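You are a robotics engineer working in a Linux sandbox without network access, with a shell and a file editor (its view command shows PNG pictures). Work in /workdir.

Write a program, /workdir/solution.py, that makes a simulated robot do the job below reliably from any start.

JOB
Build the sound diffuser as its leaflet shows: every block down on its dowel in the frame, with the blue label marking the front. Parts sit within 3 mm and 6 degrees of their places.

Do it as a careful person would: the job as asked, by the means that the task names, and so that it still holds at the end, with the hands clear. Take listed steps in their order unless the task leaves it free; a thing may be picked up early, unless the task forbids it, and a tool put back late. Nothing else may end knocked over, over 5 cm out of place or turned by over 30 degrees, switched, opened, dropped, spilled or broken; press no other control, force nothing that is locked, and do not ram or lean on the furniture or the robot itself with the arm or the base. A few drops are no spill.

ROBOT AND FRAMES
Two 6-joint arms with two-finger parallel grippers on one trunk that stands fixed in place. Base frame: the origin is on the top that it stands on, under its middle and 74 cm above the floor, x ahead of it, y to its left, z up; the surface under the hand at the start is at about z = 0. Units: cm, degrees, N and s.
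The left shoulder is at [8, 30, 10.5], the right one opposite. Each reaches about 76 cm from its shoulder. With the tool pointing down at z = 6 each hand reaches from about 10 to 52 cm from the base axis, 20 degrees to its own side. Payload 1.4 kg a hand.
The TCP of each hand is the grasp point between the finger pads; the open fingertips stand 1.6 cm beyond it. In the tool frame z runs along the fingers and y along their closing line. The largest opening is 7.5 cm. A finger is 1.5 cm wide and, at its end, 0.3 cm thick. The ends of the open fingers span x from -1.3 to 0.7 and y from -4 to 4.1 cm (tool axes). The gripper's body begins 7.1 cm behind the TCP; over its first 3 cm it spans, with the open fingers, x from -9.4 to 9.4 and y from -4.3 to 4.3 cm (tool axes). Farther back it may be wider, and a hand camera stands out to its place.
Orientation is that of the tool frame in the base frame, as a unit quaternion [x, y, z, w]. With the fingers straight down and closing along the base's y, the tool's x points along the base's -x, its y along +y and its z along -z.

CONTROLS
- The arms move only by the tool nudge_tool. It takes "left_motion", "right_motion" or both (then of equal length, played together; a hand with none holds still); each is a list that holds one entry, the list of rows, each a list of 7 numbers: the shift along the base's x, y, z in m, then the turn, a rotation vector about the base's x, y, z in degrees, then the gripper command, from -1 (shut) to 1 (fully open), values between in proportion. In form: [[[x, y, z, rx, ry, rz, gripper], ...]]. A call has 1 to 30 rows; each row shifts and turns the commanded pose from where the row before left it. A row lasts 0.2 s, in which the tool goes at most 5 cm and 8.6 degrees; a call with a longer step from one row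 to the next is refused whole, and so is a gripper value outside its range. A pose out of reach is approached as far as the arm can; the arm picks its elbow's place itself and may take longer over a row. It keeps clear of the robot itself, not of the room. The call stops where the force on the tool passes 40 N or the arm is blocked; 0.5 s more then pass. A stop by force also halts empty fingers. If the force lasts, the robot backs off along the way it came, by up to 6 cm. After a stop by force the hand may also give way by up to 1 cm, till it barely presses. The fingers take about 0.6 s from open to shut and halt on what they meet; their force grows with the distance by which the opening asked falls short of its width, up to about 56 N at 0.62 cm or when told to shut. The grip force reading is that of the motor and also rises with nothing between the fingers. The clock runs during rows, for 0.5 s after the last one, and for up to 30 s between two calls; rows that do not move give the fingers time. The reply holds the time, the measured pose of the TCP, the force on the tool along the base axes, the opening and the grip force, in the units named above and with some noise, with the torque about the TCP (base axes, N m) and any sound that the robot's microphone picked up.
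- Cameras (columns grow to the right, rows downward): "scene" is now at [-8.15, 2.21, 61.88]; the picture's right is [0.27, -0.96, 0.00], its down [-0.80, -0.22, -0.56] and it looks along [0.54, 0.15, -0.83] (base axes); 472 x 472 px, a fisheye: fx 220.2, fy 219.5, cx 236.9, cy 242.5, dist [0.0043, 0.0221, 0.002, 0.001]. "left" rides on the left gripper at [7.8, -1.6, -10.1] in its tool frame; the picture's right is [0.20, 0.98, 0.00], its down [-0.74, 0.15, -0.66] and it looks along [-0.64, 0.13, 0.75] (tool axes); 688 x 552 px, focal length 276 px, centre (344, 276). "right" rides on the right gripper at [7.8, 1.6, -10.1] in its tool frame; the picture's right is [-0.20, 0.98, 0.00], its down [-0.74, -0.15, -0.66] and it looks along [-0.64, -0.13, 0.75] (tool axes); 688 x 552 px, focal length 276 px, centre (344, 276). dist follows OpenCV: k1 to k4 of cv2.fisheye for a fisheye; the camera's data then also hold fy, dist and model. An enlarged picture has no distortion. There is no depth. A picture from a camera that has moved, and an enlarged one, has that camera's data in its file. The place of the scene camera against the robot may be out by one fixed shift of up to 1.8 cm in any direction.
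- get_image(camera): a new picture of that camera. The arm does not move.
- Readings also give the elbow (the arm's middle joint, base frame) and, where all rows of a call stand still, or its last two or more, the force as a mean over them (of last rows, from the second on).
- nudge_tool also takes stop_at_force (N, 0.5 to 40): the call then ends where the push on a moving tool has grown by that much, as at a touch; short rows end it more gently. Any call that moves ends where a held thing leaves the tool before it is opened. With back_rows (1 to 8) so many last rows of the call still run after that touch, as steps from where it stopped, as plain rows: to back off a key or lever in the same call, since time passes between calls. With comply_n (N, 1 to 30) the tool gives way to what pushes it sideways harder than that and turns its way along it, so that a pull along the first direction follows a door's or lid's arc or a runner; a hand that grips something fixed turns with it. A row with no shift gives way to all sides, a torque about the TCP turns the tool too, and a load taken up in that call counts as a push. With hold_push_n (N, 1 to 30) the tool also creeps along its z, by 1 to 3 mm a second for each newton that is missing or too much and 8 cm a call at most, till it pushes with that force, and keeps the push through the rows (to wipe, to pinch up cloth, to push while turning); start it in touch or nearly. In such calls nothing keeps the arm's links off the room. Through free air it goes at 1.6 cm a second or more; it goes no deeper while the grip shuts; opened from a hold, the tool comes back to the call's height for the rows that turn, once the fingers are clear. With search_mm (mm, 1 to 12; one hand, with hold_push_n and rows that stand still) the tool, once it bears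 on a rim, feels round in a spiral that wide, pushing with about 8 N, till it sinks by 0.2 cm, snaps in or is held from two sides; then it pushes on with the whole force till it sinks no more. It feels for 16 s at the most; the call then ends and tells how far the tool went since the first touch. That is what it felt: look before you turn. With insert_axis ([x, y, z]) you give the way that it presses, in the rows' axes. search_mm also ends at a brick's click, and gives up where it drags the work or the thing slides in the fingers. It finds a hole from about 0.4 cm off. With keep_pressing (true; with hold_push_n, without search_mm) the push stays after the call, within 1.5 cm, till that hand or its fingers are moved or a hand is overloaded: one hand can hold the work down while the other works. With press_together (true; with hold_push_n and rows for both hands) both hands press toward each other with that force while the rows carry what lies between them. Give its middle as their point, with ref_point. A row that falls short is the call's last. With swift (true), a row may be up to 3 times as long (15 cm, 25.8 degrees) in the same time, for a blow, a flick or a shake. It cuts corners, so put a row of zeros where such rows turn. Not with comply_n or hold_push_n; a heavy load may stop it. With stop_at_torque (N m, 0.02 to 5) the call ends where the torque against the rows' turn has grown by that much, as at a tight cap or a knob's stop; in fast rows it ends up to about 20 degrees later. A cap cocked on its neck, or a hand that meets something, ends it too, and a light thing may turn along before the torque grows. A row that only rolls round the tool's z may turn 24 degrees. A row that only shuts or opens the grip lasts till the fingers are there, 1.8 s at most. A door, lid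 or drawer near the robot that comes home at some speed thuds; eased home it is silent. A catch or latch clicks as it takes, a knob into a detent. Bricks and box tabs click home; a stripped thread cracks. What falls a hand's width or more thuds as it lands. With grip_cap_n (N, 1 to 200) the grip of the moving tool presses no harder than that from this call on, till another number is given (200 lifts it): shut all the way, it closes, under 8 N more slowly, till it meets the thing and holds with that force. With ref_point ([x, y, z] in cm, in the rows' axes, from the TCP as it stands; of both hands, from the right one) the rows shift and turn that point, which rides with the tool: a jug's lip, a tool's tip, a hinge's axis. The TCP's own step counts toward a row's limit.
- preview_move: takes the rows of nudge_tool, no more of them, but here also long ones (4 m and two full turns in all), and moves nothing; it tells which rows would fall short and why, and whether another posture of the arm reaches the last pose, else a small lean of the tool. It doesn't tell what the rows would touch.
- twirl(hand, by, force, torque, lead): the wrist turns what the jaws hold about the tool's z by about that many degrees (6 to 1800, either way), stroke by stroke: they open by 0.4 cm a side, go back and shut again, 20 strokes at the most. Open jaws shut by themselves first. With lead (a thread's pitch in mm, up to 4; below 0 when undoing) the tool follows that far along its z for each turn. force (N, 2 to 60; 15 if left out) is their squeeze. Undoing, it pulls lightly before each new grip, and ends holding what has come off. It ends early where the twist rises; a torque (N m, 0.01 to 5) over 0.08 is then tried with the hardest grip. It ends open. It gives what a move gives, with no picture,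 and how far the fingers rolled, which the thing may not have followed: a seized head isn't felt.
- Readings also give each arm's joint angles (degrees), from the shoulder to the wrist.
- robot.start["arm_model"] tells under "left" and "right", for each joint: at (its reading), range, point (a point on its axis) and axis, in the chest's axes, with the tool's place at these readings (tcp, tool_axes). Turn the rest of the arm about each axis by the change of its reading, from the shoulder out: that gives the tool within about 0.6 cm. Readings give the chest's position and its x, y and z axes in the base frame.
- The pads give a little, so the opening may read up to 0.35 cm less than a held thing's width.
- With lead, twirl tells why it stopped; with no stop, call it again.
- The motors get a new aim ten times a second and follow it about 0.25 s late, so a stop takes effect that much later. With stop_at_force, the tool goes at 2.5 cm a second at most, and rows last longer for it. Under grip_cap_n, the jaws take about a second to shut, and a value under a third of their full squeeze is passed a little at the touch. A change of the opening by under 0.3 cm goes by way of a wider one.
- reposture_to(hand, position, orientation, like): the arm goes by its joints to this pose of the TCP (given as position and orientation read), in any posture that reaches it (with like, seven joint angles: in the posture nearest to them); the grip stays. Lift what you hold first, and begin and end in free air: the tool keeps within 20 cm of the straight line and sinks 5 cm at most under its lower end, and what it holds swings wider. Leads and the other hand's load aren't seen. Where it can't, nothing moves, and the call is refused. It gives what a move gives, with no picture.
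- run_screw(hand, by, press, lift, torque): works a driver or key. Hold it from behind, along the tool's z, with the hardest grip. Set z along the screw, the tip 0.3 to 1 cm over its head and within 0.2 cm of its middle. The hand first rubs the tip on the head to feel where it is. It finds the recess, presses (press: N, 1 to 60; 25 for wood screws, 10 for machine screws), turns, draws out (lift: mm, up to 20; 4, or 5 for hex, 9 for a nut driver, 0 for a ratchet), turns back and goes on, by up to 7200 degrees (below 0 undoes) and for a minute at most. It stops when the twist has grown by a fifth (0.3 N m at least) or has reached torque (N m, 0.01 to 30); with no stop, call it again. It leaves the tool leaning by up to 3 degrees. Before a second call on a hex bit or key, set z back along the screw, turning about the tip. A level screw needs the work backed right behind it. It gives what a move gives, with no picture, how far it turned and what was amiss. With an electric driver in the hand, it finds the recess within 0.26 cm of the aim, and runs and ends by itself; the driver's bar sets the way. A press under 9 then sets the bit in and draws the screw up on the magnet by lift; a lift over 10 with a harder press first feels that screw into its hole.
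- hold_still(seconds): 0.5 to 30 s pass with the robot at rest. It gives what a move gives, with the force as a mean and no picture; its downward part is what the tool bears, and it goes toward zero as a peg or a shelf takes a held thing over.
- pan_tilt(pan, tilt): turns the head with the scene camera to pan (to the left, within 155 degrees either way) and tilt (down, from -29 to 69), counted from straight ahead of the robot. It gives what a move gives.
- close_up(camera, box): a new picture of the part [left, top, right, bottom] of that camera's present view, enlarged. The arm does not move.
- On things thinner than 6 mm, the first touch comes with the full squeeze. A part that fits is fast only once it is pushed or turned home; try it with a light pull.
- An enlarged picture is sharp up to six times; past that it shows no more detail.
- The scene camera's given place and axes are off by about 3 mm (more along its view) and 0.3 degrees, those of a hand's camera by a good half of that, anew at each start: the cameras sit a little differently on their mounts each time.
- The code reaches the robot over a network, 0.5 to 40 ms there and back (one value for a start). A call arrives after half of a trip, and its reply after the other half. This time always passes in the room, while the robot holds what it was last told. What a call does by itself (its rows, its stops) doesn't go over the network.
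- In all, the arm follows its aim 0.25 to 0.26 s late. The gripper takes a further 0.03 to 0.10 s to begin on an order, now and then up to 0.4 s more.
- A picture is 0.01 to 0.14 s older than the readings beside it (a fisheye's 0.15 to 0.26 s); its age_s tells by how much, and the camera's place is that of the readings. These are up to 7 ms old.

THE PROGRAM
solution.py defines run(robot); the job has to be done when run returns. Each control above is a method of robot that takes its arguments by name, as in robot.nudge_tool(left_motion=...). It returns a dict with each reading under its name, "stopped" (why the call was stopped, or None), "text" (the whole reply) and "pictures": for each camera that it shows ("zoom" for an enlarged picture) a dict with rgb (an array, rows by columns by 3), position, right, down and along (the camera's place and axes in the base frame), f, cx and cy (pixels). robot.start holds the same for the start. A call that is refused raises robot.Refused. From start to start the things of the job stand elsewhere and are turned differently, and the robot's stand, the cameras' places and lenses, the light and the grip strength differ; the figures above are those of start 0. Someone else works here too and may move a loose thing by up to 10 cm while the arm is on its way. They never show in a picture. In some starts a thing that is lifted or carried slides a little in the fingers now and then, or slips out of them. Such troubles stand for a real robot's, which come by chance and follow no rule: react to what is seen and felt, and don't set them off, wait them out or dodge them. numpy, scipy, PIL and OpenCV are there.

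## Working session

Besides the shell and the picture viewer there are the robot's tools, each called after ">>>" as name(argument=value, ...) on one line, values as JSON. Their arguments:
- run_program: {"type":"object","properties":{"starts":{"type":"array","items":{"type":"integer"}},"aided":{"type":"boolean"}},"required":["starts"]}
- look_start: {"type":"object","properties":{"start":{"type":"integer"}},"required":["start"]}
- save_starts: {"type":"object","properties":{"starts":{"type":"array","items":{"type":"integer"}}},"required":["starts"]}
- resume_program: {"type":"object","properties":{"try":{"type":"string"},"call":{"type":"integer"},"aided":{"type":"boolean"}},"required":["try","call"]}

Start 0 reads:
t: 0.0
left_position: [40.0, 29.64, 13.01]
left_orientation: [-0.004, 1.0, -0.005, 0.005]
left_wrist_force: [0.4, 0.0, -1.1]
left_moment: [-0.04, -0.05, 0.0]
left_opening: 7.5
left_grip_force: 0.0
left_joint angles: [0.2, 24.8, 0.0, 73.1, 81.6, 89.4, 0.6]
left_elbow: [19.09, 29.9, 34.5]
right_position: [39.93, -29.64, 13.06]
right_orientation: [0.003, 1.0, 0.004, 0.004]
right_wrist_force: [-0.1, 0.4, -0.5]
right_moment: [-0.01, 0.0, 0.0]
right_opening: 7.5
right_grip_force: 0.1
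right_joint angles: [0.3, 24.8, 0.0, 72.9, 81.9, 89.5, 0.6]
right_elbow: [19.09, -29.91, 34.5]
chest position: [-0.0, -0.02, 10.5]
chest axes: [[1.0, 0.0, 0.0], [0.0, 1.0, 0.0], [0.0, 0.0, 1.0]]
head pan, tilt: [15.7, 55.7]
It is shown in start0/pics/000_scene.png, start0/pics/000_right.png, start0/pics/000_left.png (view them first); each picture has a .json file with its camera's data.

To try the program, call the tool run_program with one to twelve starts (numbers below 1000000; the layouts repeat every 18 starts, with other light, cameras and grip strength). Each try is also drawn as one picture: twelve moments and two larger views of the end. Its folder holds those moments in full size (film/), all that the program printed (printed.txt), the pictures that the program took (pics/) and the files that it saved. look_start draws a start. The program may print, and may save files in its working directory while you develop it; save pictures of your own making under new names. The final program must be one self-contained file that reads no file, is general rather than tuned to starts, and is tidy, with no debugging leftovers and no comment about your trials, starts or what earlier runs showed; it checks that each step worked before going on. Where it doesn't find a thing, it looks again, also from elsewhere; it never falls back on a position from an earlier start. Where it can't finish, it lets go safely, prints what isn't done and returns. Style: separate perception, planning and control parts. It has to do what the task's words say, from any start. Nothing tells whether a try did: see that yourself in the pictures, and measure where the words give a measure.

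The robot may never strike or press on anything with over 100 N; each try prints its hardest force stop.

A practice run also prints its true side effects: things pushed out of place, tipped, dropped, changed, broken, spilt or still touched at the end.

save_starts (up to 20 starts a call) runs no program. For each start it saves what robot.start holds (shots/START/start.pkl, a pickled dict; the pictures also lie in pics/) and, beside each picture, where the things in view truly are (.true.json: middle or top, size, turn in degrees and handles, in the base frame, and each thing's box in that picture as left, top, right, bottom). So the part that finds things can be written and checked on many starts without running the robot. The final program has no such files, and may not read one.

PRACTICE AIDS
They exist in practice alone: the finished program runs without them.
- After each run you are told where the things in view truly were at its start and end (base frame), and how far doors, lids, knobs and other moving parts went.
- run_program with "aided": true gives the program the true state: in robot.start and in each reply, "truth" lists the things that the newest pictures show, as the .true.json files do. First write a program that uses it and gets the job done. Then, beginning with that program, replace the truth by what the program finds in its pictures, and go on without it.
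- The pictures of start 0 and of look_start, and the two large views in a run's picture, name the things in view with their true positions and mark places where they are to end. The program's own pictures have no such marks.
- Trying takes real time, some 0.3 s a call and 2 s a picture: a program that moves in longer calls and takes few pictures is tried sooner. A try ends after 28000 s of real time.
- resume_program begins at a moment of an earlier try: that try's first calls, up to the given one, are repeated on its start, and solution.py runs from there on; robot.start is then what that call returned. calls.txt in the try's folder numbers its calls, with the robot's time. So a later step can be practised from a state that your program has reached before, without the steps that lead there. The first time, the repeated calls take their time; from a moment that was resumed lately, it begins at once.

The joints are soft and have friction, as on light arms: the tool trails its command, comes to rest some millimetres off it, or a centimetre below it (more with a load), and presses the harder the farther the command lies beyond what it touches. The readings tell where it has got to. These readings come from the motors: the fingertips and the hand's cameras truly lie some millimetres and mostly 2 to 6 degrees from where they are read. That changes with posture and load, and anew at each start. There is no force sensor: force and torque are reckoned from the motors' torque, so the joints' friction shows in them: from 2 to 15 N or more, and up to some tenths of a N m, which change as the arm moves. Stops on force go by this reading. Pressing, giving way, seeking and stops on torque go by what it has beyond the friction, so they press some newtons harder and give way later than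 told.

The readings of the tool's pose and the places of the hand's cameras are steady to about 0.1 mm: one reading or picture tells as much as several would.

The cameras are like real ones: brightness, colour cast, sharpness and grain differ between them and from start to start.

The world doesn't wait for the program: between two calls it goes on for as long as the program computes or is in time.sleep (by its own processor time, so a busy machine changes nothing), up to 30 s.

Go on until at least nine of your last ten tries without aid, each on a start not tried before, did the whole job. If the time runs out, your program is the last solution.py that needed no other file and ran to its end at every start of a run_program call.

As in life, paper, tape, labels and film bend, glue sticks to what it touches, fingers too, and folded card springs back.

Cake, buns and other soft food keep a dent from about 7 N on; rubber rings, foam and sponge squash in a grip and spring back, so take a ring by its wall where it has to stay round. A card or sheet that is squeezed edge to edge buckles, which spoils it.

```bash
cd /workdir; ls -laR . | head -50; cat start0/pics/*.json; nproc; free -g; python3 -c "import cv2,scipy,numpy;print(cv2.__version__,scipy.__version__,numpy.__version__)"
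```

```text
.:
total 16
drwxr-xr-x  4 agent agent 4096 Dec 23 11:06 .
drwxr-xr-x 22 root  root  4096 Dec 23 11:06 ..
drwxr-xr-x  2 agent agent 4096 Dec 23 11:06 pics
drwxr-xr-x  3 agent agent 4096 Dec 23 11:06 start0

./pics:
total 8
drwxr-xr-x 2 agent agent 4096 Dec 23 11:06 .
drwxr-xr-x 4 agent agent 4096 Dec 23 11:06 ..

./start0:
total 12
drwxr-xr-x 3 agent agent 4096 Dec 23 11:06 .
drwxr-xr-x 4 agent agent 4096 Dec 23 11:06 ..
drwxr-xr-x 2 agent agent 4096 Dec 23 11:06 pics

./start0/pics:
total 1268
drwxr-xr-x 2 agent agent   4096 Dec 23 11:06 .
drwxr-xr-x 3 agent agent   4096 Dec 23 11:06 ..
-rw-r--r-- 1 agent agent    194 Jan  1  1970 000_left.json
-rw-r--r-- 1 agent agent 526956 Jan  1  1970 000_left.png
-rw-r--r-- 1 agent agent    194 Jan  1  1970 000_right.json
-rw-r--r-- 1 agent agent 411774 Jan  1  1970 000_right.png
-rw-r--r-- 1 agent agent    265 Jan  1  1970 000_scene.json
-rw-r--r-- 1 agent agent 333596 Jan  1  1970 000_scene.png
{"position": [32.1, 28.04, 23.13], "right": [-0.2096, 0.9777, -0.0125], "down": [0.7317, 0.1654, 0.6612], "along": [0.6486, 0.1295, -0.7501], "f": 275.8, "cx": 344.0, "cy": 276.0, "age_s": 0.07}{"position": [32.07, -28.0, 23.14], "right": [0.2087, 0.978, 0.0091], "down": [0.7337, -0.1627, 0.6597], "along": [0.6467, -0.131, -0.7514], "f": 275.8, "cx": 344.0, "cy": 276.0, "age_s": 0.066}{"position": [-8.15, 2.21, 61.88], "right": [0.2709, -0.9626, 0.0], "down": [-0.7956, -0.2239, -0.563], "along": [0.5419, 0.1525, -0.8265], "f": 220.2, "cx": 236.9, "cy": 242.5, "fy": 219.5, "dist": [0.0043, 0.0221, 0.002, 0.001], "model": "fisheye", "age_s": 0.21}2
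               total        used        free      shared  buff/cache   available
Mem:               3           0           3           0           0           3
Swap:              0           0           0
4.12.0 1.16.1 2.3.5
```

View /workdir/start0/pics/000_scene.png

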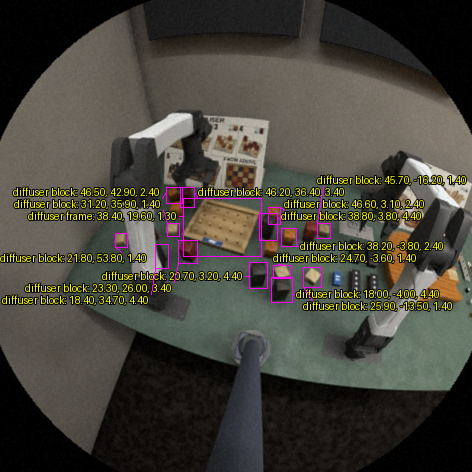

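View /workdir/start0/pics/000_right.png

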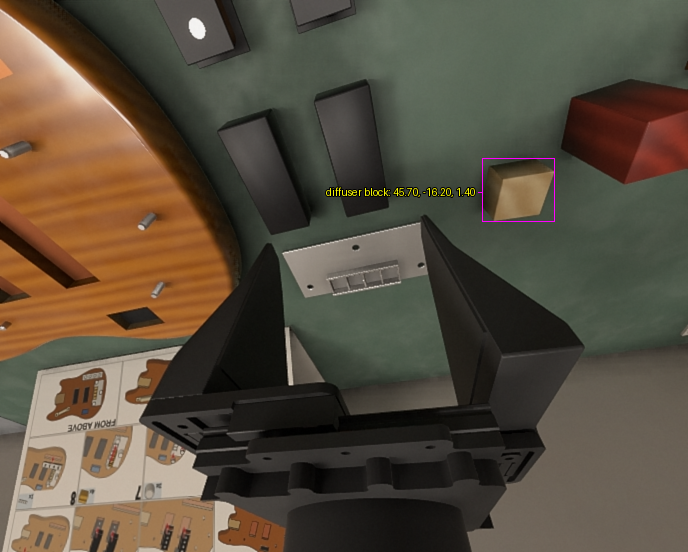

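View /workdir/start0/pics/000_left.png

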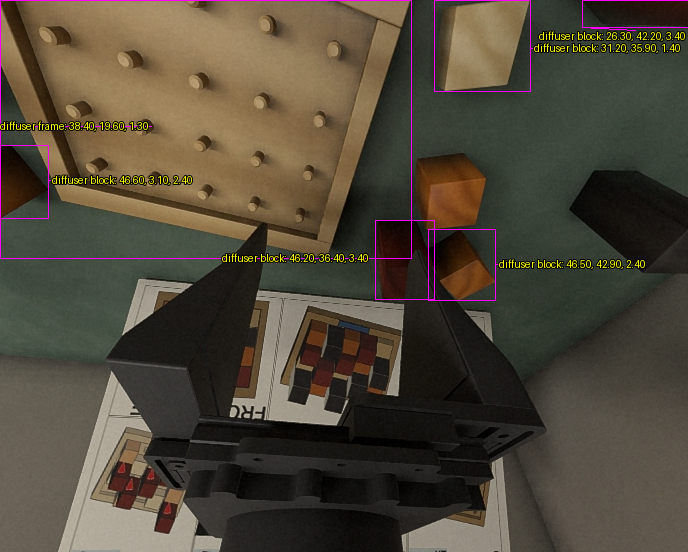

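>>> save_starts(starts=[0,1,2,3,4,5,6,7,8,9,10,11,12,13,14,15,16,17])

```text
shots/0: start.pkl, pics/000_scene.true.json, pics/000_right.true.json, pics/000_left.true.json
shots/1: start.pkl, pics/000_scene.true.json, pics/000_right.true.json, pics/000_left.true.json
shots/2: start.pkl, pics/000_scene.true.json, pics/000_right.true.json, pics/000_left.true.json
shots/3: start.pkl, pics/000_scene.true.json, pics/000_right.true.json, pics/000_left.true.json
shots/4: start.pkl, pics/000_scene.true.json, pics/000_right.true.json, pics/000_left.true.json
shots/5: start.pkl, pics/000_scene.true.json, pics/000_right.true.json, pics/000_left.true.json
shots/6: start.pkl, pics/000_scene.true.json, pics/000_right.true.json, pics/000_left.true.json
shots/7: start.pkl, pics/000_scene.true.json, pics/000_right.true.json, pics/000_left.true.json
shots/8: start.pkl, pics/000_scene.true.json, pics/000_right.true.json, pics/000_left.true.json
shots/9: start.pkl, pics/000_scene.true.json, pics/000_right.true.json, pics/000_left.true.json
shots/10: start.pkl, pics/000_scene.true.json, pics/000_right.true.json, pics/000_left.true.json
shots/11: start.pkl, pics/000_scene.true.json, pics/000_right.true.json, pics/000_left.true.json
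shots/12: start.pkl, pics/000_scene.true.json, pics/000_right.true.json, pics/000_left.true.json
shots/13: start.pkl, pics/000_scene.true.json, pics/000_right.true.json, pics/000_left.true.json
shots/14: start.pkl, pics/000_scene.true.json, pics/000_right.true.json, pics/000_left.true.json
shots/15: start.pkl, pics/000_scene.true.json, pics/000_right.true.json, pics/000_left.true.json
shots/16: start.pkl, pics/000_scene.true.json, pics/000_right.true.json, pics/000_left.true.json
shots/17: start.pkl, pics/000_scene.true.json, pics/000_right.true.json, pics/000_left.true.json
```

```bash
cd /workdir; ls -R shots/0; cat shots/0/pics/000_scene.true.json; echo; python3 -c "
import pickle
d=pickle.load(open('shots/0/start.pkl','rb'))
for k,v in d.items():
    if k=='pictures':
        for c,p in v.items(): print(c,{a:(b if a!='rgb' else b.shape) for a,b in p.items()})
    else: print(k,':',v)
"
```

```text
shots/0:
pics
start.pkl

shots/0/pics:
000_left.json
000_left.png
000_left.true.json
000_right.json
000_right.png
000_right.true.json
000_scene.json
000_scene.png
000_scene.true.json
{"time_s": 0.0, "things": [{"name": "diffuser frame", "centre": [38.4, 19.6, 1.3], "size": [22.1, 19.1, 2.5], "yaw": -94.0, "tilt": 0, "foot_top_z": [0.0, 2.5], "box": [183, 198, 261, 256]}, {"name": "diffuser block", "centre": [46.2, 36.4, 3.4], "size": [3.8, 3.8, 6.8], "yaw": -77.0, "tilt": 0, "foot_top_z": [0.0, 6.8], "box": [180, 187, 194, 207]}, {"name": "diffuser block", "centre": [21.8, 53.8, 1.4], "size": [3.8, 3.8, 2.8], "yaw": 26.0, "tilt": 0, "foot_top_z": [0.0, 2.8], "box": [115, 233, 127, 247]}, {"name": "diffuser block", "centre": [38.8, 3.8, 4.4], "size": [3.8, 3.8, 8.8], "yaw": -105.0, "tilt": 0, "foot_top_z": [0.0, 8.8], "box": [259, 213, 277, 240]}, {"name": "diffuser block",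 "centre": [46.6, 3.1, 2.4], "size": [3.8, 3.8, 4.8], "yaw": -74.0, "tilt": 0, "foot_top_z": [0.0, 4.8], "box": [268, 207, 280, 224]}, {"name": "diffuser block", "centre": [18.0, -4.0, 4.4], "size": [3.8, 3.8, 8.8], "yaw": -71.0, "tilt": 0, "foot_top_z": [0.0, 8.8], "box": [271, 277, 292, 302]}, {"name": "diffuser block", "centre": [38.2, -3.8, 2.4], "size": [3.8, 3.8, 4.8], "yaw": -85.0, "tilt": 0, "foot_top_z": [0.0, 4.8], "box": [281, 228, 296, 246]}, {"name": "diffuser block", "centre": [20.7, 3.2, 4.4], "size": [3.8, 3.8, 8.8], "yaw": -70.0, "tilt": 0, "foot_top_z": [0.0, 8.8], "box": [249, 262, 267, 288]}, {"name": "diffuser block", "centre": [24.7, -3.6, 1.4], "size": [3.8, 3.8, 2.8], "yaw": 124.0, "tilt": 0, "foot_top_z": [0.0, 2.8], "box": [273, 265, 290, 278]}, {"name": "diffuser block", "centre": [23.3, 26.0, 3.4], "size": [3.8, 3.8, 6.8], "yaw": -90.0, "tilt": 0, "foot_top_z": [0.0, 6.8], "box": [178, 240, 197, 263]}, {"name": "diffuser block", "centre": [31.2, 35.9, 1.4], "size": [3.8, 3.8, 2.8], "yaw": -73.0, "tilt": 0, "foot_top_z": [0.0, 2.8], "box": [167, 223, 179, 236]}, {"name": "diffuser block", "centre": [18.4, 34.7, 4.4], "size": [3.8, 3.8, 8.8], "yaw": -76.0, "tilt": 0, "foot_top_z": [0.0, 8.8], "box": [155, 244, 168, 268]}, {"name": "diffuser block", "centre": [46.5, 42.9, 2.4], "size": [3.8, 3.8, 4.8], "yaw": -124.0, "tilt": 0, "foot_top_z": [0.0, 4.8], "box": [166, 187, 182, 203]}, {"name": "diffuser block", "centre": [25.9, -13.5, 1.4], "size": [3.8, 3.8, 2.8], "yaw": -117.0, "tilt": 0, "foot_top_z": [0.0, 2.8], "box": [303, 267, 321, 287]}, {"name": "diffuser block", "centre": [26.3, 42.2, 3.4], "size": [3.8, 3.8, 6.8], "yaw": -106.0, "tilt": 0, "foot_top_z": [0.0, 6.8]}, {"name": "diffuser block", "centre": [45.7, -16.2, 1.4], "size": [3.8, 3.8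, 2.8], "yaw": -95.0, "tilt": 0, "foot_top_z": [0.0, 2.8], "box": [317, 223, 330, 238]}]}
stopped : None
text : t: 0.0
left_position: [40.0, 29.64, 13.01]
left_orientation: [-0.004, 1.0, -0.005, 0.005]
left_wrist_force: [0.4, 0.0, -1.1]
left_moment: [-0.04, -0.05, 0.0]
left_opening: 7.5
left_grip_force: 0.0
left_joint angles: [0.2, 24.8, 0.0, 73.1, 81.6, 89.4, 0.6]
left_elbow: [19.09, 29.9, 34.5]
right_position: [39.93, -29.64, 13.06]
right_orientation: [0.003, 1.0, 0.004, 0.004]
right_wrist_force: [-0.1, 0.4, -0.5]
right_moment: [-0.01, 0.0, 0.0]
right_opening: 7.5
right_grip_force: 0.1
right_joint angles: [0.3, 24.8, 0.0, 72.9, 81.9, 89.5, 0.6]
right_elbow: [19.09, -29.91, 34.5]
chest position: [-0.0, -0.02, 10.5]
chest axes: [[1.0, 0.0, 0.0], [0.0, 1.0, 0.0], [0.0, 0.0, 1.0]]
head pan, tilt: [15.7, 55.7]
t : 0.0
left_position : [40.0, 29.64, 13.01]
left_orientation : [-0.004, 1.0, -0.005, 0.005]
left_wrist_force : [0.4, 0.0, -1.1]
left_moment : [-0.04, -0.05, 0.0]
left_opening : 7.5
left_grip_force : 0.0
left_joint angles : [0.2, 24.8, 0.0, 73.1, 81.6, 89.4, 0.6]
left_elbow : [19.09, 29.9, 34.5]
right_position : [39.93, -29.64, 13.06]
right_orientation : [0.003, 1.0, 0.004, 0.004]
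right_wrist_force : [-0.1, 0.4, -0.5]
right_moment : [-0.01, 0.0, 0.0]
right_opening : 7.5
right_grip_force : 0.1
right_joint angles : [0.3, 24.8, 0.0, 72.9, 81.9, 89.5, 0.6]
right_elbow : [19.09, -29.91, 34.5]
chest position : [-0.0, -0.02, 10.5]
chest axes : [[1.0, 0.0, 0.0], [0.0, 1.0, 0.0], [0.0, 0.0, 1.0]]
head pan, tilt : [15.7, 55.7]
scene {'position': array([-8.15,  2.21, 61.88]), 'right': array([ 0.2709, -0.9626,  0.    ]), 'down': array([-0.7956, -0.2239, -0.563 ]), 'along': array([ 0.5419,  0.1525, -0.8265]), 'f': 220.2, 'cx': 236.9, 'cy': 242.5, 'fy': 219.5, 'dist': array([0.0043, 0.0221, 0.002 , 0.001 ]), 'model': 'fisheye', 'age_s': 0.21, 'rgb': (472, 472, 3)}
right {'position': array([ 32.07, -28.  ,  23.14]), 'right': array([0.2087, 0.978 , 0.0091]), 'down': array([ 0.7337, -0.1627,  0.6597]), 'along': array([ 0.6467, -0.131 , -0.7514]), 'f': 275.8, 'cx': 344.0, 'cy': 276.0, 'age_s': 0.066, 'rgb': (552, 688, 3)}
left {'position': array([32.1 , 28.04, 23.13]), 'right': array([-0.2096,  0.9777, -0.0125]), 'down': array([0.7317, 0.1654, 0.6612]), 'along': array([ 0.6486,  0.1295, -0.7501]), 'f': 275.8, 'cx': 344.0, 'cy': 276.0, 'age_s': 0.07, 'rgb': (552, 688, 3)}
arm_model : {'left': {'at': [0.24, 24.76, 0.0, 73.06, 81.61, 89.41, 0.64], 'range': [[-148.0, 173.0], [-88.0, 118.0], [0.0, 0.0], [2.0, 175.0], [-88.0, 88.0], [2.0, 178.0], [-118.0, 118.0]], 'point': [[6.0, 30.0, -4.09], [8.0, 29.99, 0.0], [8.0, 29.99, 0.0], [19.06, 29.94, 23.98], [44.15, 29.84, 26.58], [48.17, 29.82, 19.22], [44.25, 29.8, 15.65]], 'axis': [[0.0, 0.0, -1.0], [0.0042, 1.0, 0.0], [0.0, 0.0, 0.0], [0.0042, 1.0, 0.0], [0.0042, 1.0, 0.0], [0.9999, -0.0042, 0.0098], [-0.0098, 0.0103, 0.9999]], 'slides': [False, False, False, False, False, False, False], 'tcp': [39.98, 29.64, 2.51], 'tool_axes':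 [[-0.9999, -0.0069, -0.0097], [-0.0068, 0.9999, -0.0104], [0.0098, -0.0103, -0.9999]]}, 'right': {'at': [0.28, 24.83, 0.0, 72.88, 81.88, 89.51, 0.61], 'range': [[-148.0, 173.0], [-88.0, 118.0], [0.0, 0.0], [2.0, 175.0], [-88.0, 88.0], [2.0, 178.0], [-118.0, 118.0]], 'point': [[6.0, -30.0, -4.09], [8.0, -29.99, 0.0], [8.0, -29.99, 0.0], [19.09, -29.93, 23.96], [44.17, -29.81, 26.62], [48.17, -29.8, 19.25], [44.25, -29.79, 15.69]], 'axis': [[0.0, 0.0, 1.0], [-0.0048, 1.0, 0.0], [0.0, 0.0, 0.0], [-0.0048, 1.0, 0.0], [-0.0048, 1.0, 0.0], [-1.0, -0.0048, -0.0072], [0.0072, 0.0086, -0.9999]], 'slides': [False, False, False, False, False, False, False], 'tcp': [39.94, -29.65, 2.56], 'tool_axes': [[-1.0, 0.0059, -0.0072], [0.0058, 0.9999, 0.0087], [0.0072, 0.0086, -0.9999]]}}
```

```bash
cd /workdir; mkdir -p v; python3 -c "
import cv2,numpy as np
for n in range(3):
    ims=[cv2.resize(cv2.imread(f'shots/{i}/pics/000_scene.png')[60:400],None,fx=1.4,fy=1.4,interpolation=cv2.INTER_CUBIC) for i in range(n*6,n*6+6)]
    cv2.imwrite(f'v/all{n}.png',np.vstack([np.hstack(ims[:3]),np.hstack(ims[3:])]))
"
```

```text
(no output)
```

View /workdir/v/all0.png

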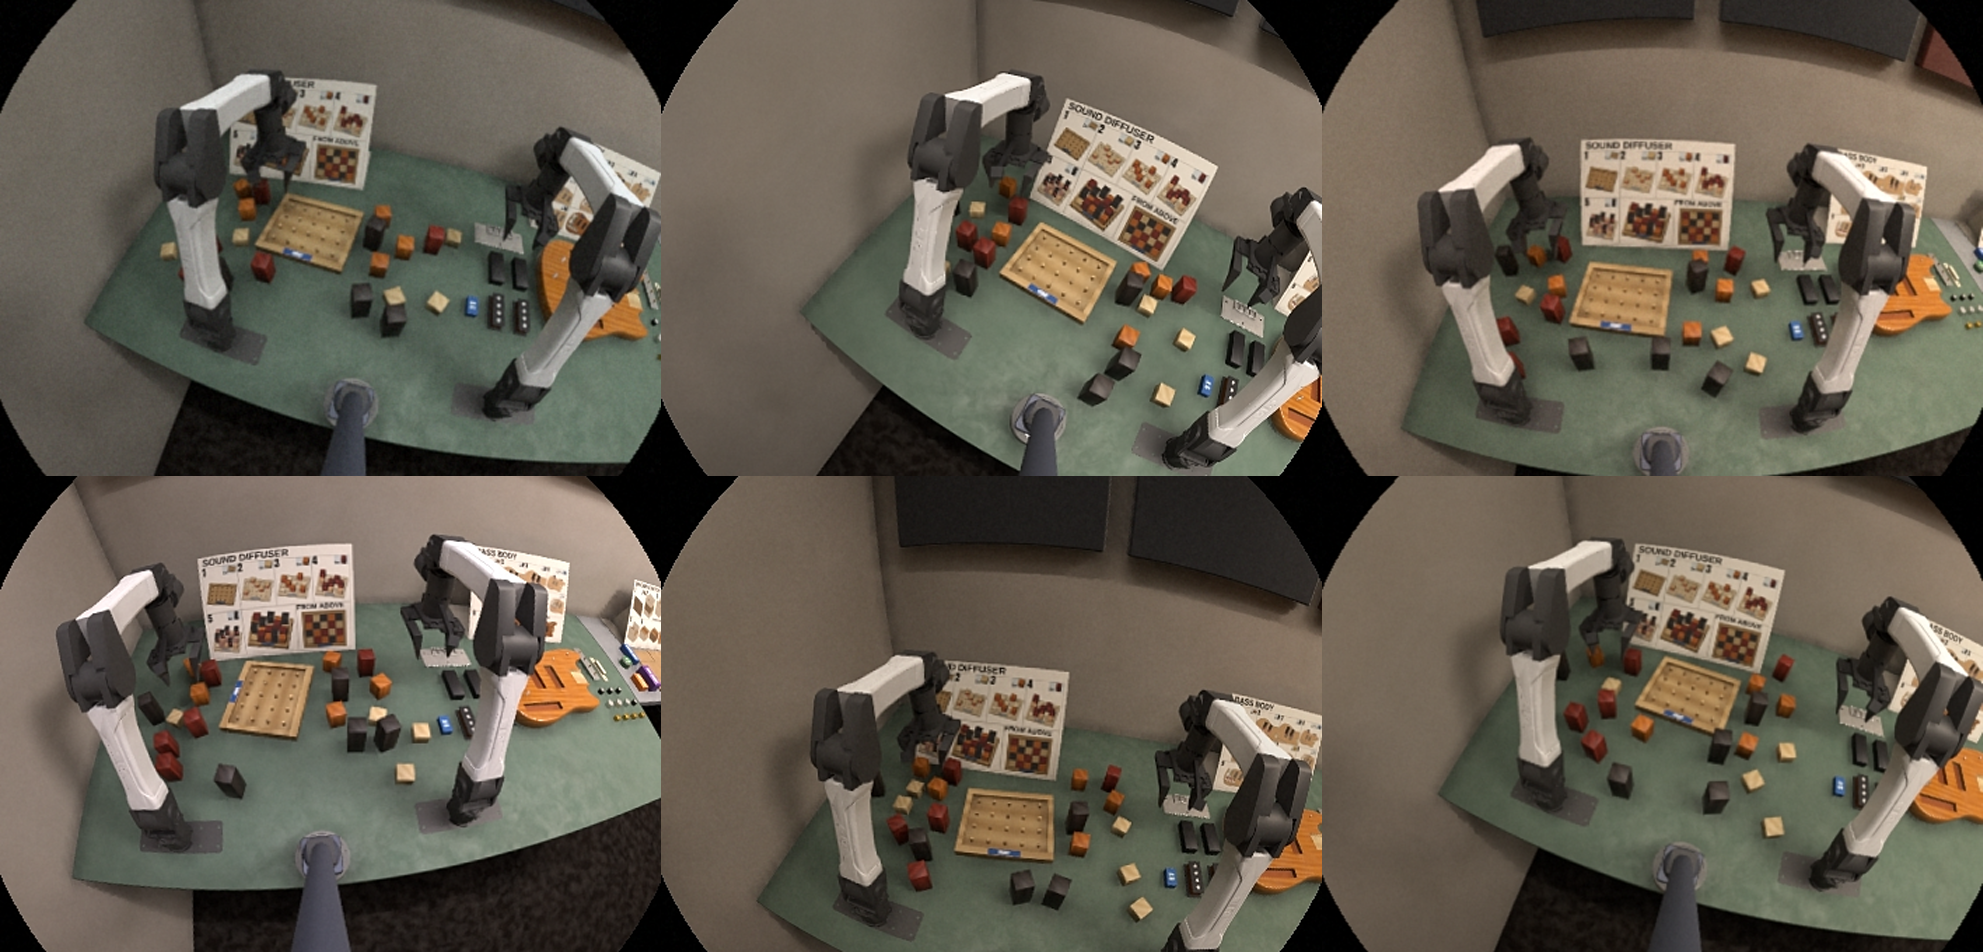

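View /workdir/v/all1.png

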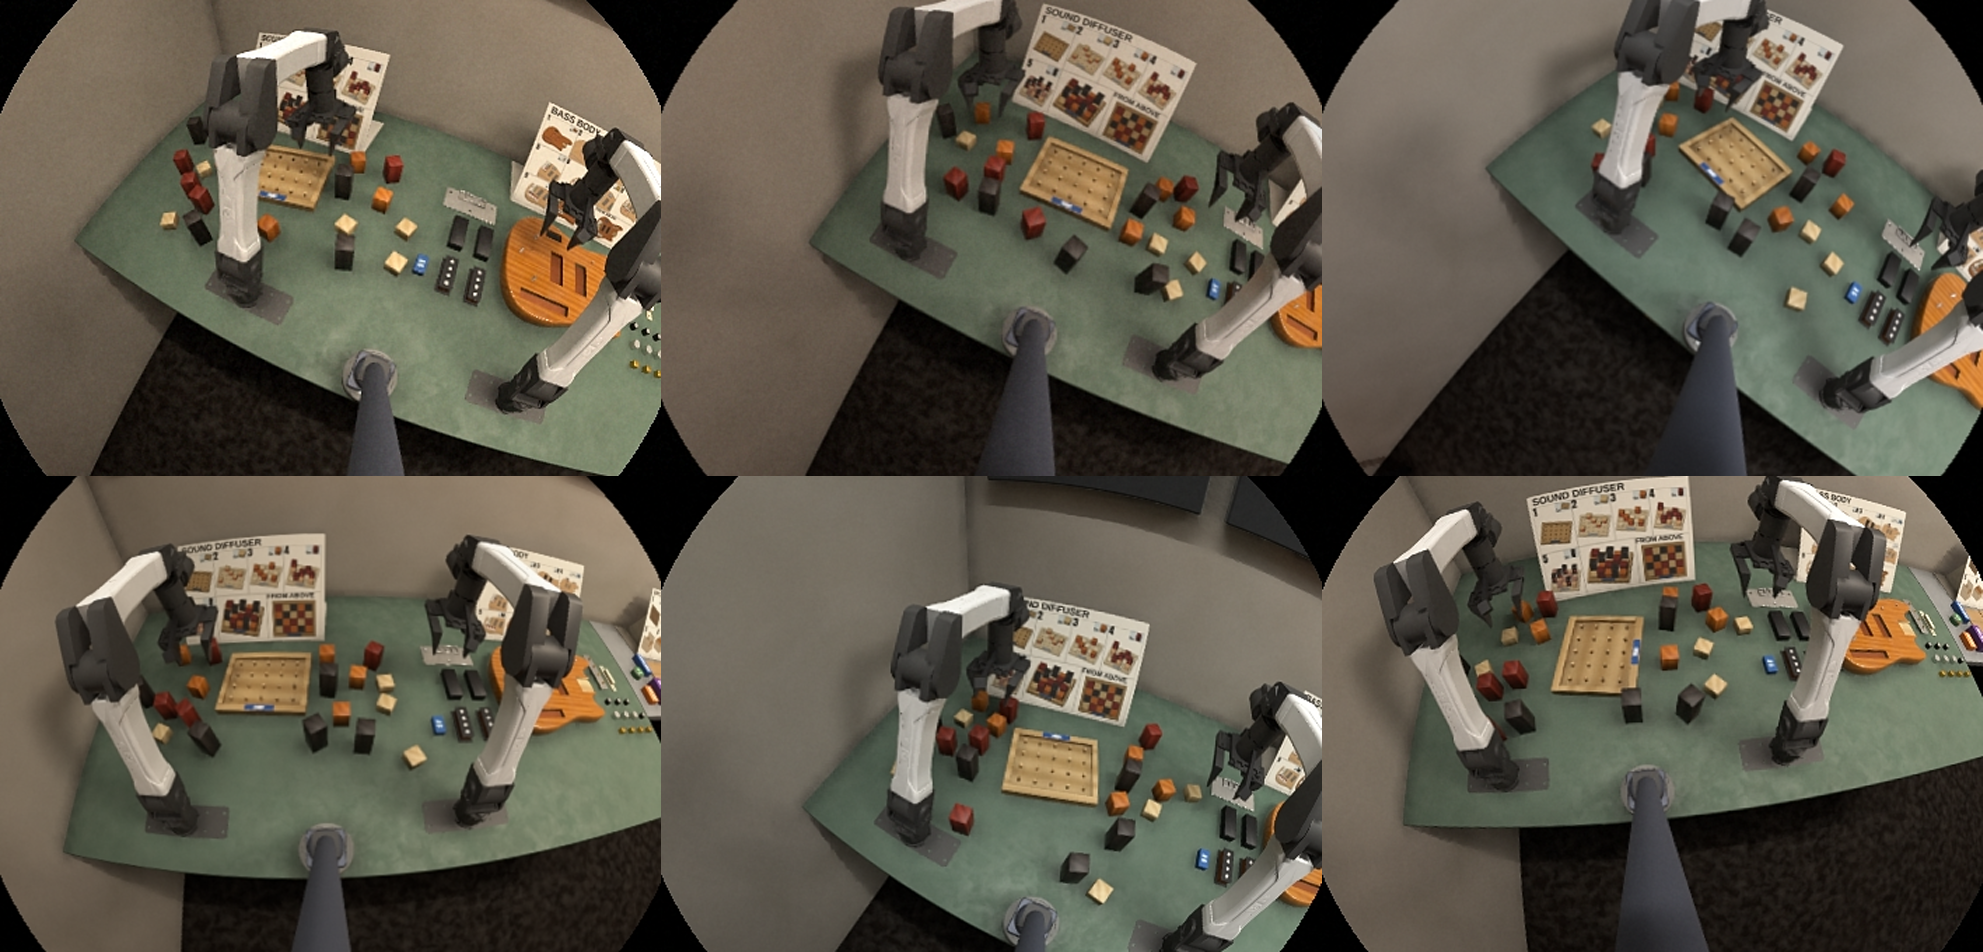

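View /workdir/v/all2.png

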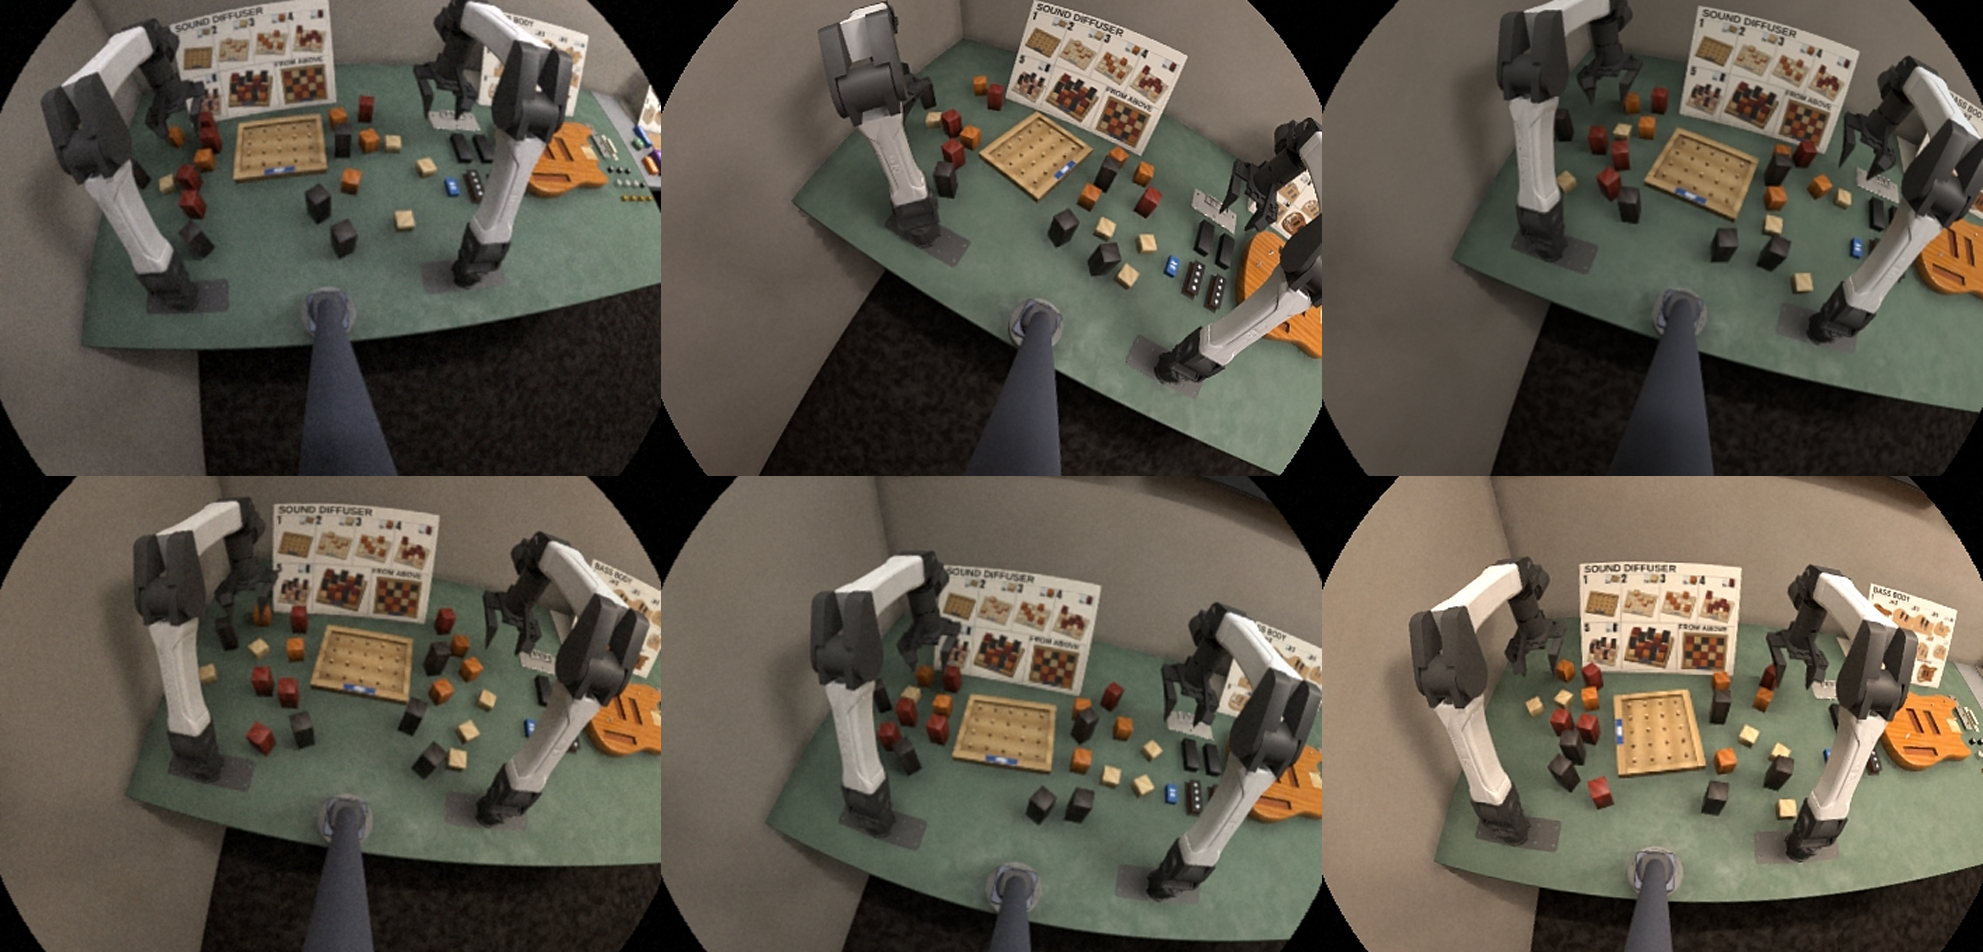

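```bash
cd /workdir; python3 -c "
import json,pickle
for i in range(18):
    T={}
    for c in ['scene','left','right']:
        for t in json.load(open(f'shots/{i}/pics/000_{c}.true.json'))['things']:
            T[tuple(t['centre'])]=t
    d=pickle.load(open(f'shots/{i}/start.pkl','rb'))
    s=d['pictures']['scene']
    fr=[(t['centre'],t['yaw'],t['size']) for t in T.values() if 'block' not in t['name']]
    B=[t for t in T.values() if 'block' in t['name']]
    import numpy as np
    c=np.array([b['centre'] for b in B])
    print(i,fr,len(B),[sum(b['size'][2]==h for b in B) for h in (2.8,4.8,6.8,8.8)],c.min(0)[:2],c.max(0)[:2],set(b['tilt'] for b in B),s['position'],d['head pan, tilt'],s['f'],s['rgb'].shape,d['pictures']['left']['f'],d['pictures']['left']['rgb'].shape, d['left_position'])
"
```

```text
0 [([38.4, 19.6, 1.3], -94.0, [22.1, 19.1, 2.5])] 15 [5, 3, 3, 4] [ 18.  -16.2] [46.6 53.8] {0} [-8.15  2.21 61.88] [15.7, 55.7] 220.2 (472, 472, 3) 275.8 (552, 688, 3) [40.0, 29.64, 13.01]
1 [([33.4, 10.8, 1.3], -94.0, [22.1, 19.1, 2.5])] 15 [4, 3, 4, 4] [  9.7 -23.2] [50.7 41.9] {0} [-8.85  4.26 62.07] [30.8, 54.4] 220.2 (472, 472, 3) 275.8 (552, 688, 3) [39.9, 29.66, 13.04]
2 [([36.4, 9.9, 1.3], -96.0, [22.1, 19.1, 2.5])] 15 [4, 3, 4, 4] [ 14.4 -20. ] [50.2 45.2] {0} [-6.81  0.33 63.22] [2.0, 46.9] 220.2 (472, 472, 3) 275.8 (552, 688, 3) [39.93, 29.65, 13.12]
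3 [([40.1, 9.9, 1.3], 166.0, [22.1, 19.1, 2.5])] 15 [4, 3, 4, 4] [ 15.7 -25. ] [53.2 34.4] {0} [-8.17 -0.78 61.6 ] [-5.7, 57.7] 220.2 (472, 472, 3) 275.8 (552, 688, 3) [39.94, 29.59, 11.63]
4 [([35.7, 8.6, 1.3], -83.0, [22.1, 19.1, 2.5])] 15 [4, 3, 4, 4] [ 16.  -23.8] [53.2 36.1] {0} [-6.33  2.43 64.57] [14.1, 38.9] 220.2 (472, 472, 3) 275.8 (552, 688, 3) [39.94, 29.66, 12.98]
5 [([42.4, 8.8, 1.3], -96.0, [22.1, 19.1, 2.5])] 15 [4, 3, 4, 4] [ 13.  -16.3] [50.  45.1] {0} [-8.31  2.46 61.8 ] [17.8, 56.3] 220.2 (472, 472, 3) 275.8 (552, 688, 3) [39.98, 29.66, 11.96]
6 [([38.9, 38.3, 1.3], -82.0, [22.1, 19.1, 2.5])] 15 [5, 3, 4, 3] [13.3  3.4] [50.2 68.3] {0} [-9.22  3.   61.16] [23.9, 61.0] 220.2 (472, 472, 3) 275.8 (552, 688, 3) [39.99, 29.63, 13.07]
7 [([38.1, 3.9, 1.3], -89.0, [22.1, 19.1, 2.5])] 15 [4, 3, 4, 4] [ 17.3 -30.1] [47.8 34. ] {0} [-10.33   2.83  60.31] [26.5, 68.1] 220.2 (472, 472, 3) 275.8 (552, 688, 3) [39.94, 29.66, 11.64]
8 [([37.4, 18.9, 1.3], -103.0, [22.1, 19.1, 2.5])] 15 [4, 3, 4, 4] [ 13.1 -10.7] [53.1 51.1] {0} [-11.27   4.08  60.24] [40.8, 68.8] 220.2 (472, 472, 3) 275.8 (552, 688, 3) [39.89, 29.65, 13.05]
9 [([41.5, 14.4, 1.3], -94.0, [22.1, 19.1, 2.5])] 15 [4, 3, 4, 4] [ 19.  -19.3] [52.4 40.4] {0} [-8.37 -0.23 61.36] [-1.7, 59.5] 220.2 (472, 472, 3) 275.8 (552, 688, 3) [39.99, 29.65, 13.14]
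10 [([36.2, 10.3, 1.3], 106.0, [22.1, 19.1, 2.5])] 15 [4, 3, 4, 4] [ 11.4 -26.5] [47.2 37.5] {0} [-8.06  4.2  62.9 ] [27.9, 48.9] 220.2 (472, 472, 3) 275.8 (552, 688, 3) [39.98, 29.67, 12.31]
11 [([33.8, 8.3, 1.3], -9.0, [22.1, 19.1, 2.5])] 15 [4, 3, 4, 4] [ 15. -21.] [50.6 38.3] {0} [-9.78 -0.59 60.24] [-5.4, 68.8] 220.2 (472, 472, 3) 275.8 (552, 688, 3) [39.95, 29.65, 11.63]
12 [([42.9, 8.6, 1.3], -89.0, [22.1, 19.1, 2.5])] 15 [4, 3, 4, 4] [ 14.1 -26.4] [52.3 38.4] {0} [-9.78 -0.55 60.24] [-5.0, 68.8] 220.2 (472, 472, 3) 275.8 (552, 688, 3) [39.96, 29.65, 13.0]
13 [([38.3, 19.1, 1.3], -14.0, [22.1, 19.1, 2.5])] 15 [4, 3, 4, 4] [ 14.4 -12.5] [52.7 54.7] {0} [-10.63   3.19  60.24] [30.8, 68.8] 220.2 (472, 472, 3) 275.8 (552, 688, 3) [21.25, 51.07, 12.13]
14 [([34.6, 3.7, 1.3], -98.0, [22.1, 19.1, 2.5])] 15 [4, 3, 4, 4] [ 14.1 -25. ] [52.8 33.6] {0} [-10.05   1.91  60.24] [17.8, 68.8] 220.2 (472, 472, 3) 275.8 (552, 688, 3) [39.97, 29.64, 11.75]
15 [([37.9, 0.9, 1.3], -92.0, [22.1, 19.1, 2.5])] 15 [4, 3, 4, 4] [ 13.1 -25.4] [48.5 38. ] {0} [-9.3   1.15 60.64] [9.7, 65.2] 220.2 (472, 472, 3) 275.8 (552, 688, 3) [39.93, 29.67, 10.99]
16 [([35.2, 9.3, 1.3], -86.0, [22.1, 19.1, 2.5])] 15 [4, 3, 4, 4] [ 16.8 -26.7] [47.  36.7] {0} [-7.95  2.06 62.06] [14.3, 54.5] 220.2 (472, 472, 3) 275.8 (552, 688, 3) [39.94, 29.67, 13.14]
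17 [([32.9, 1.5, 1.3], -170.0, [22.1, 19.1, 2.5])] 15 [4, 3, 4, 4] [ 13.8 -27.3] [50.2 33.4] {0} [-7.94  0.5  61.81] [3.5, 56.3] 220.2 (472, 472, 3) 275.8 (552, 688, 3) [39.94, 29.66, 12.98]
```

```bash
cd /workdir; cat > solution.py <<'E'
import numpy as np, pickle
def run(robot):
    print([m for m in dir(robot) if not m.startswith('_')])
    print(robot.start.get('truth'))
    r=robot.close_up(camera='scene',box=[180,140,300,260])
    print(r['text']); print({k:(v if k!='rgb' else v.shape) for k,v in r['pictures']['zoom'].items()})
    print(r.get('truth'))
    r=robot.close_up(camera='scene',box=[250,195,298,243])
    r=robot.close_up(camera='scene',box=[170,230,260,320])
    r=robot.close_up(camera='scene',box=[100,150,350,400])
    print(r['text']); print({k:(v if k!='rgb' else v.shape) for k,v in r['pictures']['zoom'].items()})
    print(r.get('truth'))
    r=robot.close_up(camera='left',box=[200,100,500,400])
    print(r['text']); print({k:(v if k!='rgb' else v.shape) for k,v in r['pictures']['zoom'].items()})
    r=robot.nudge_tool(left_motion=[[[0,0,0.03,0,0,0,1]]*3])
    print(r['text'], r.keys(), r['pictures'].keys())
E
```

```text
(no output)
```

>>> run_program(starts=[2], aided=true)

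```text
start 2: the program ran to its end; ended at 1 s after 6 calls; force stops 0; side effects: none; picture: runs/002_start2/film.png
truly, at the start (base frame, cm): diffuser frame middle [36.4, 9.9, 1.3], turned -96.0 degrees; diffuser block middle [50.2, 28.6, 3.4], turned -115.0 degrees; diffuser block middle [25.6, 45.2, 1.4], turned -70.0 degrees; diffuser block middle [41.0, -7.8, 4.4], turned -66.0 degrees; diffuser block middle [47.8, -9.2, 2.4], turned -90.0 degrees; diffuser block middle [14.4, -10.6, 4.4], turned -126.0 degrees; diffuser block middle [38.2, -14.7, 2.4], turned -96.0 degrees; diffuser block middle [20.1, 0.6, 4.4], turned 88.0 degrees; diffuser block middle [25.7, -13.0, 1.4], turned -68.0 degrees; diffuser block middle [30.4, 26.1, 3.4], turned -100.0 degrees; diffuser block middle [35.3, 35.5, 1.4], turned 162.0 degrees; diffuser block middle [19.0, 16.8, 4.4], turned -76.0 degrees; diffuser block middle [48.2, 35.9, 2.4], turned 159.0 degrees; diffuser block middle [14.7, 32.3, 3.4], turned -65.0 degrees; diffuser block middle [18.8, -20.0, 1.4], turned -115.0 degrees; diffuser block middle [23.3, 36.0, 3.4], turned -68.0 degrees
truly, at the end (base frame, cm): diffuser frame middle [36.4, 9.9, 1.3], turned -96.0 degrees; diffuser block middle [50.2, 28.6, 3.4], turned -115.0 degrees; diffuser block middle [25.6, 45.2, 1.4], turned -70.0 degrees; diffuser block middle [41.0, -7.8, 4.4], turned -66.0 degrees; diffuser block middle [47.8, -9.2, 2.4], turned -90.0 degrees; diffuser block middle [14.4, -10.6, 4.4], turned -126.0 degrees; diffuser block middle [38.2, -14.7, 2.4], turned -96.0 degrees; diffuser block middle [20.1, 0.6, 4.4], turned 88.0 degrees; diffuser block middle [25.7, -13.0, 1.4], turned -68.0 degrees; diffuser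 block middle [30.4, 26.1, 3.4], turned -100.0 degrees; diffuser block middle [35.3, 35.5, 1.4], turned 162.0 degrees; diffuser block middle [19.0, 16.8, 4.4], turned -76.0 degrees; diffuser block middle [48.2, 35.9, 2.4], turned 159.0 degrees; diffuser block middle [14.7, 32.3, 3.4], turned -65.0 degrees; diffuser block middle [18.8, -20.0, 1.4], turned -115.0 degrees; diffuser block middle [23.3, 36.0, 3.4], turned -68.0 degrees
35.5, 1.4], 'size': [3.8, 3.8, 2.8], 'yaw': 162.0, 'tilt': 0, 'foot_top_z': [0.0, 2.8]}, {'name': 'diffuser block', 'centre': [19.0, 16.8, 4.4], 'size': [3.8, 3.8, 8.8], 'yaw': -76.0, 'tilt': 0, 'foot_top_z': [0.0, 8.8]}, {'name': 'diffuser block', 'centre': [48.2, 35.9, 2.4], 'size': [3.8, 3.8, 4.8], 'yaw': 159.0, 'tilt': 0, 'foot_top_z': [0.0, 4.8]}, {'name': 'diffuser block', 'centre': [14.7, 32.3, 3.4], 'size': [3.8, 3.8, 6.8], 'yaw': -65.0, 'tilt': 0, 'foot_top_z': [0.0, 6.8]}, {'name': 'diffuser block', 'centre': [18.8, -20.0, 1.4], 'size': [3.8, 3.8, 2.8], 'yaw': -115.0, 'tilt': 0, 'foot_top_z': [0.0, 2.8]}, {'name': 'diffuser block', 'centre': [23.3, 36.0, 3.4], 'size': [3.8, 3.8, 6.8], 'yaw': -68.0, 'tilt': 0, 'foot_top_z': [0.0, 6.8]}]
1.84 times; it has an f, cx and cy of its own
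{'position': array([32.15, 28.03, 23.23]), 'right': array([-0.2066,  0.9784, -0.0087]), 'down': array([0.7337, 0.1608, 0.6602]), 'along': array([ 0.6474,  0.13  , -0.751 ]), 'f': 507.5, 'cx': 333.0, 'cy': 323.8, 'age_s': 0.034, 'rgb': (552, 688, 3)}
t: 1.0
left_position: [40.12, 29.76, 15.49]
left_orientation: [-0.004, 1.0, -0.004, 0.013]
left_wrist_force: [-3.4, -0.4, -1.8]
left_moment: [0.02, -0.01, -0.01]
left_opening: 7.49
left_grip_force: 0.2
left_joint angles: [0.1, 25.1, 0.0, 66.7, 86.7, 89.6, 0.6]
left_elbow: [19.2, 29.99, 34.4]
left hand out of reach, approached as far as the arm can: row 1 (row 1: joint 4 at its end (1 is at the shoulder); short by 0.6 cm and 0.0 degrees)
right_position: [39.94, -29.72, 13.08]
right_orientation: [0.003, 1.0, 0.003, 0.004]
right_wrist_force: [-0.8, 1.2, -0.9]
right_moment: [0.02, -0.01, 0.02]
right_opening: 7.49
right_grip_force: 0.0
right_joint angles: [0.3, 24.7, 0.0, 72.9, 81.8, 89.7, 0.6]
right_elbow: [19.1, -29.91, 34.51]
left joints allow a turn about the tool's z of: [120.0, -120.0]
chest position: [-0.0, 0.01, 10.5]
chest axes: [[1.0, 0.0, 0.0], [0.0, 1.0, 0.0], [0.0, 0.0, 1.0]]
head pan, tilt: [2.0, 46.9] dict_keys(['stopped', 'text', 't', 'left_position', 'left_orientation', 'left_wrist_force', 'left_moment', 'left_opening', 'left_grip_force', 'left_joint angles', 'left_elbow', 'left hand out of reach, approached as far as the arm can', 'right_position', 'right_orientation', 'right_wrist_force', 'right_moment', 'right_opening', 'right_grip_force', 'right_joint angles', 'right_elbow', "left joints allow a turn about the tool's z of", 'chest position', 'chest axes', 'head pan, tilt', 'truth', 'pictures']) dict_keys([])
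```

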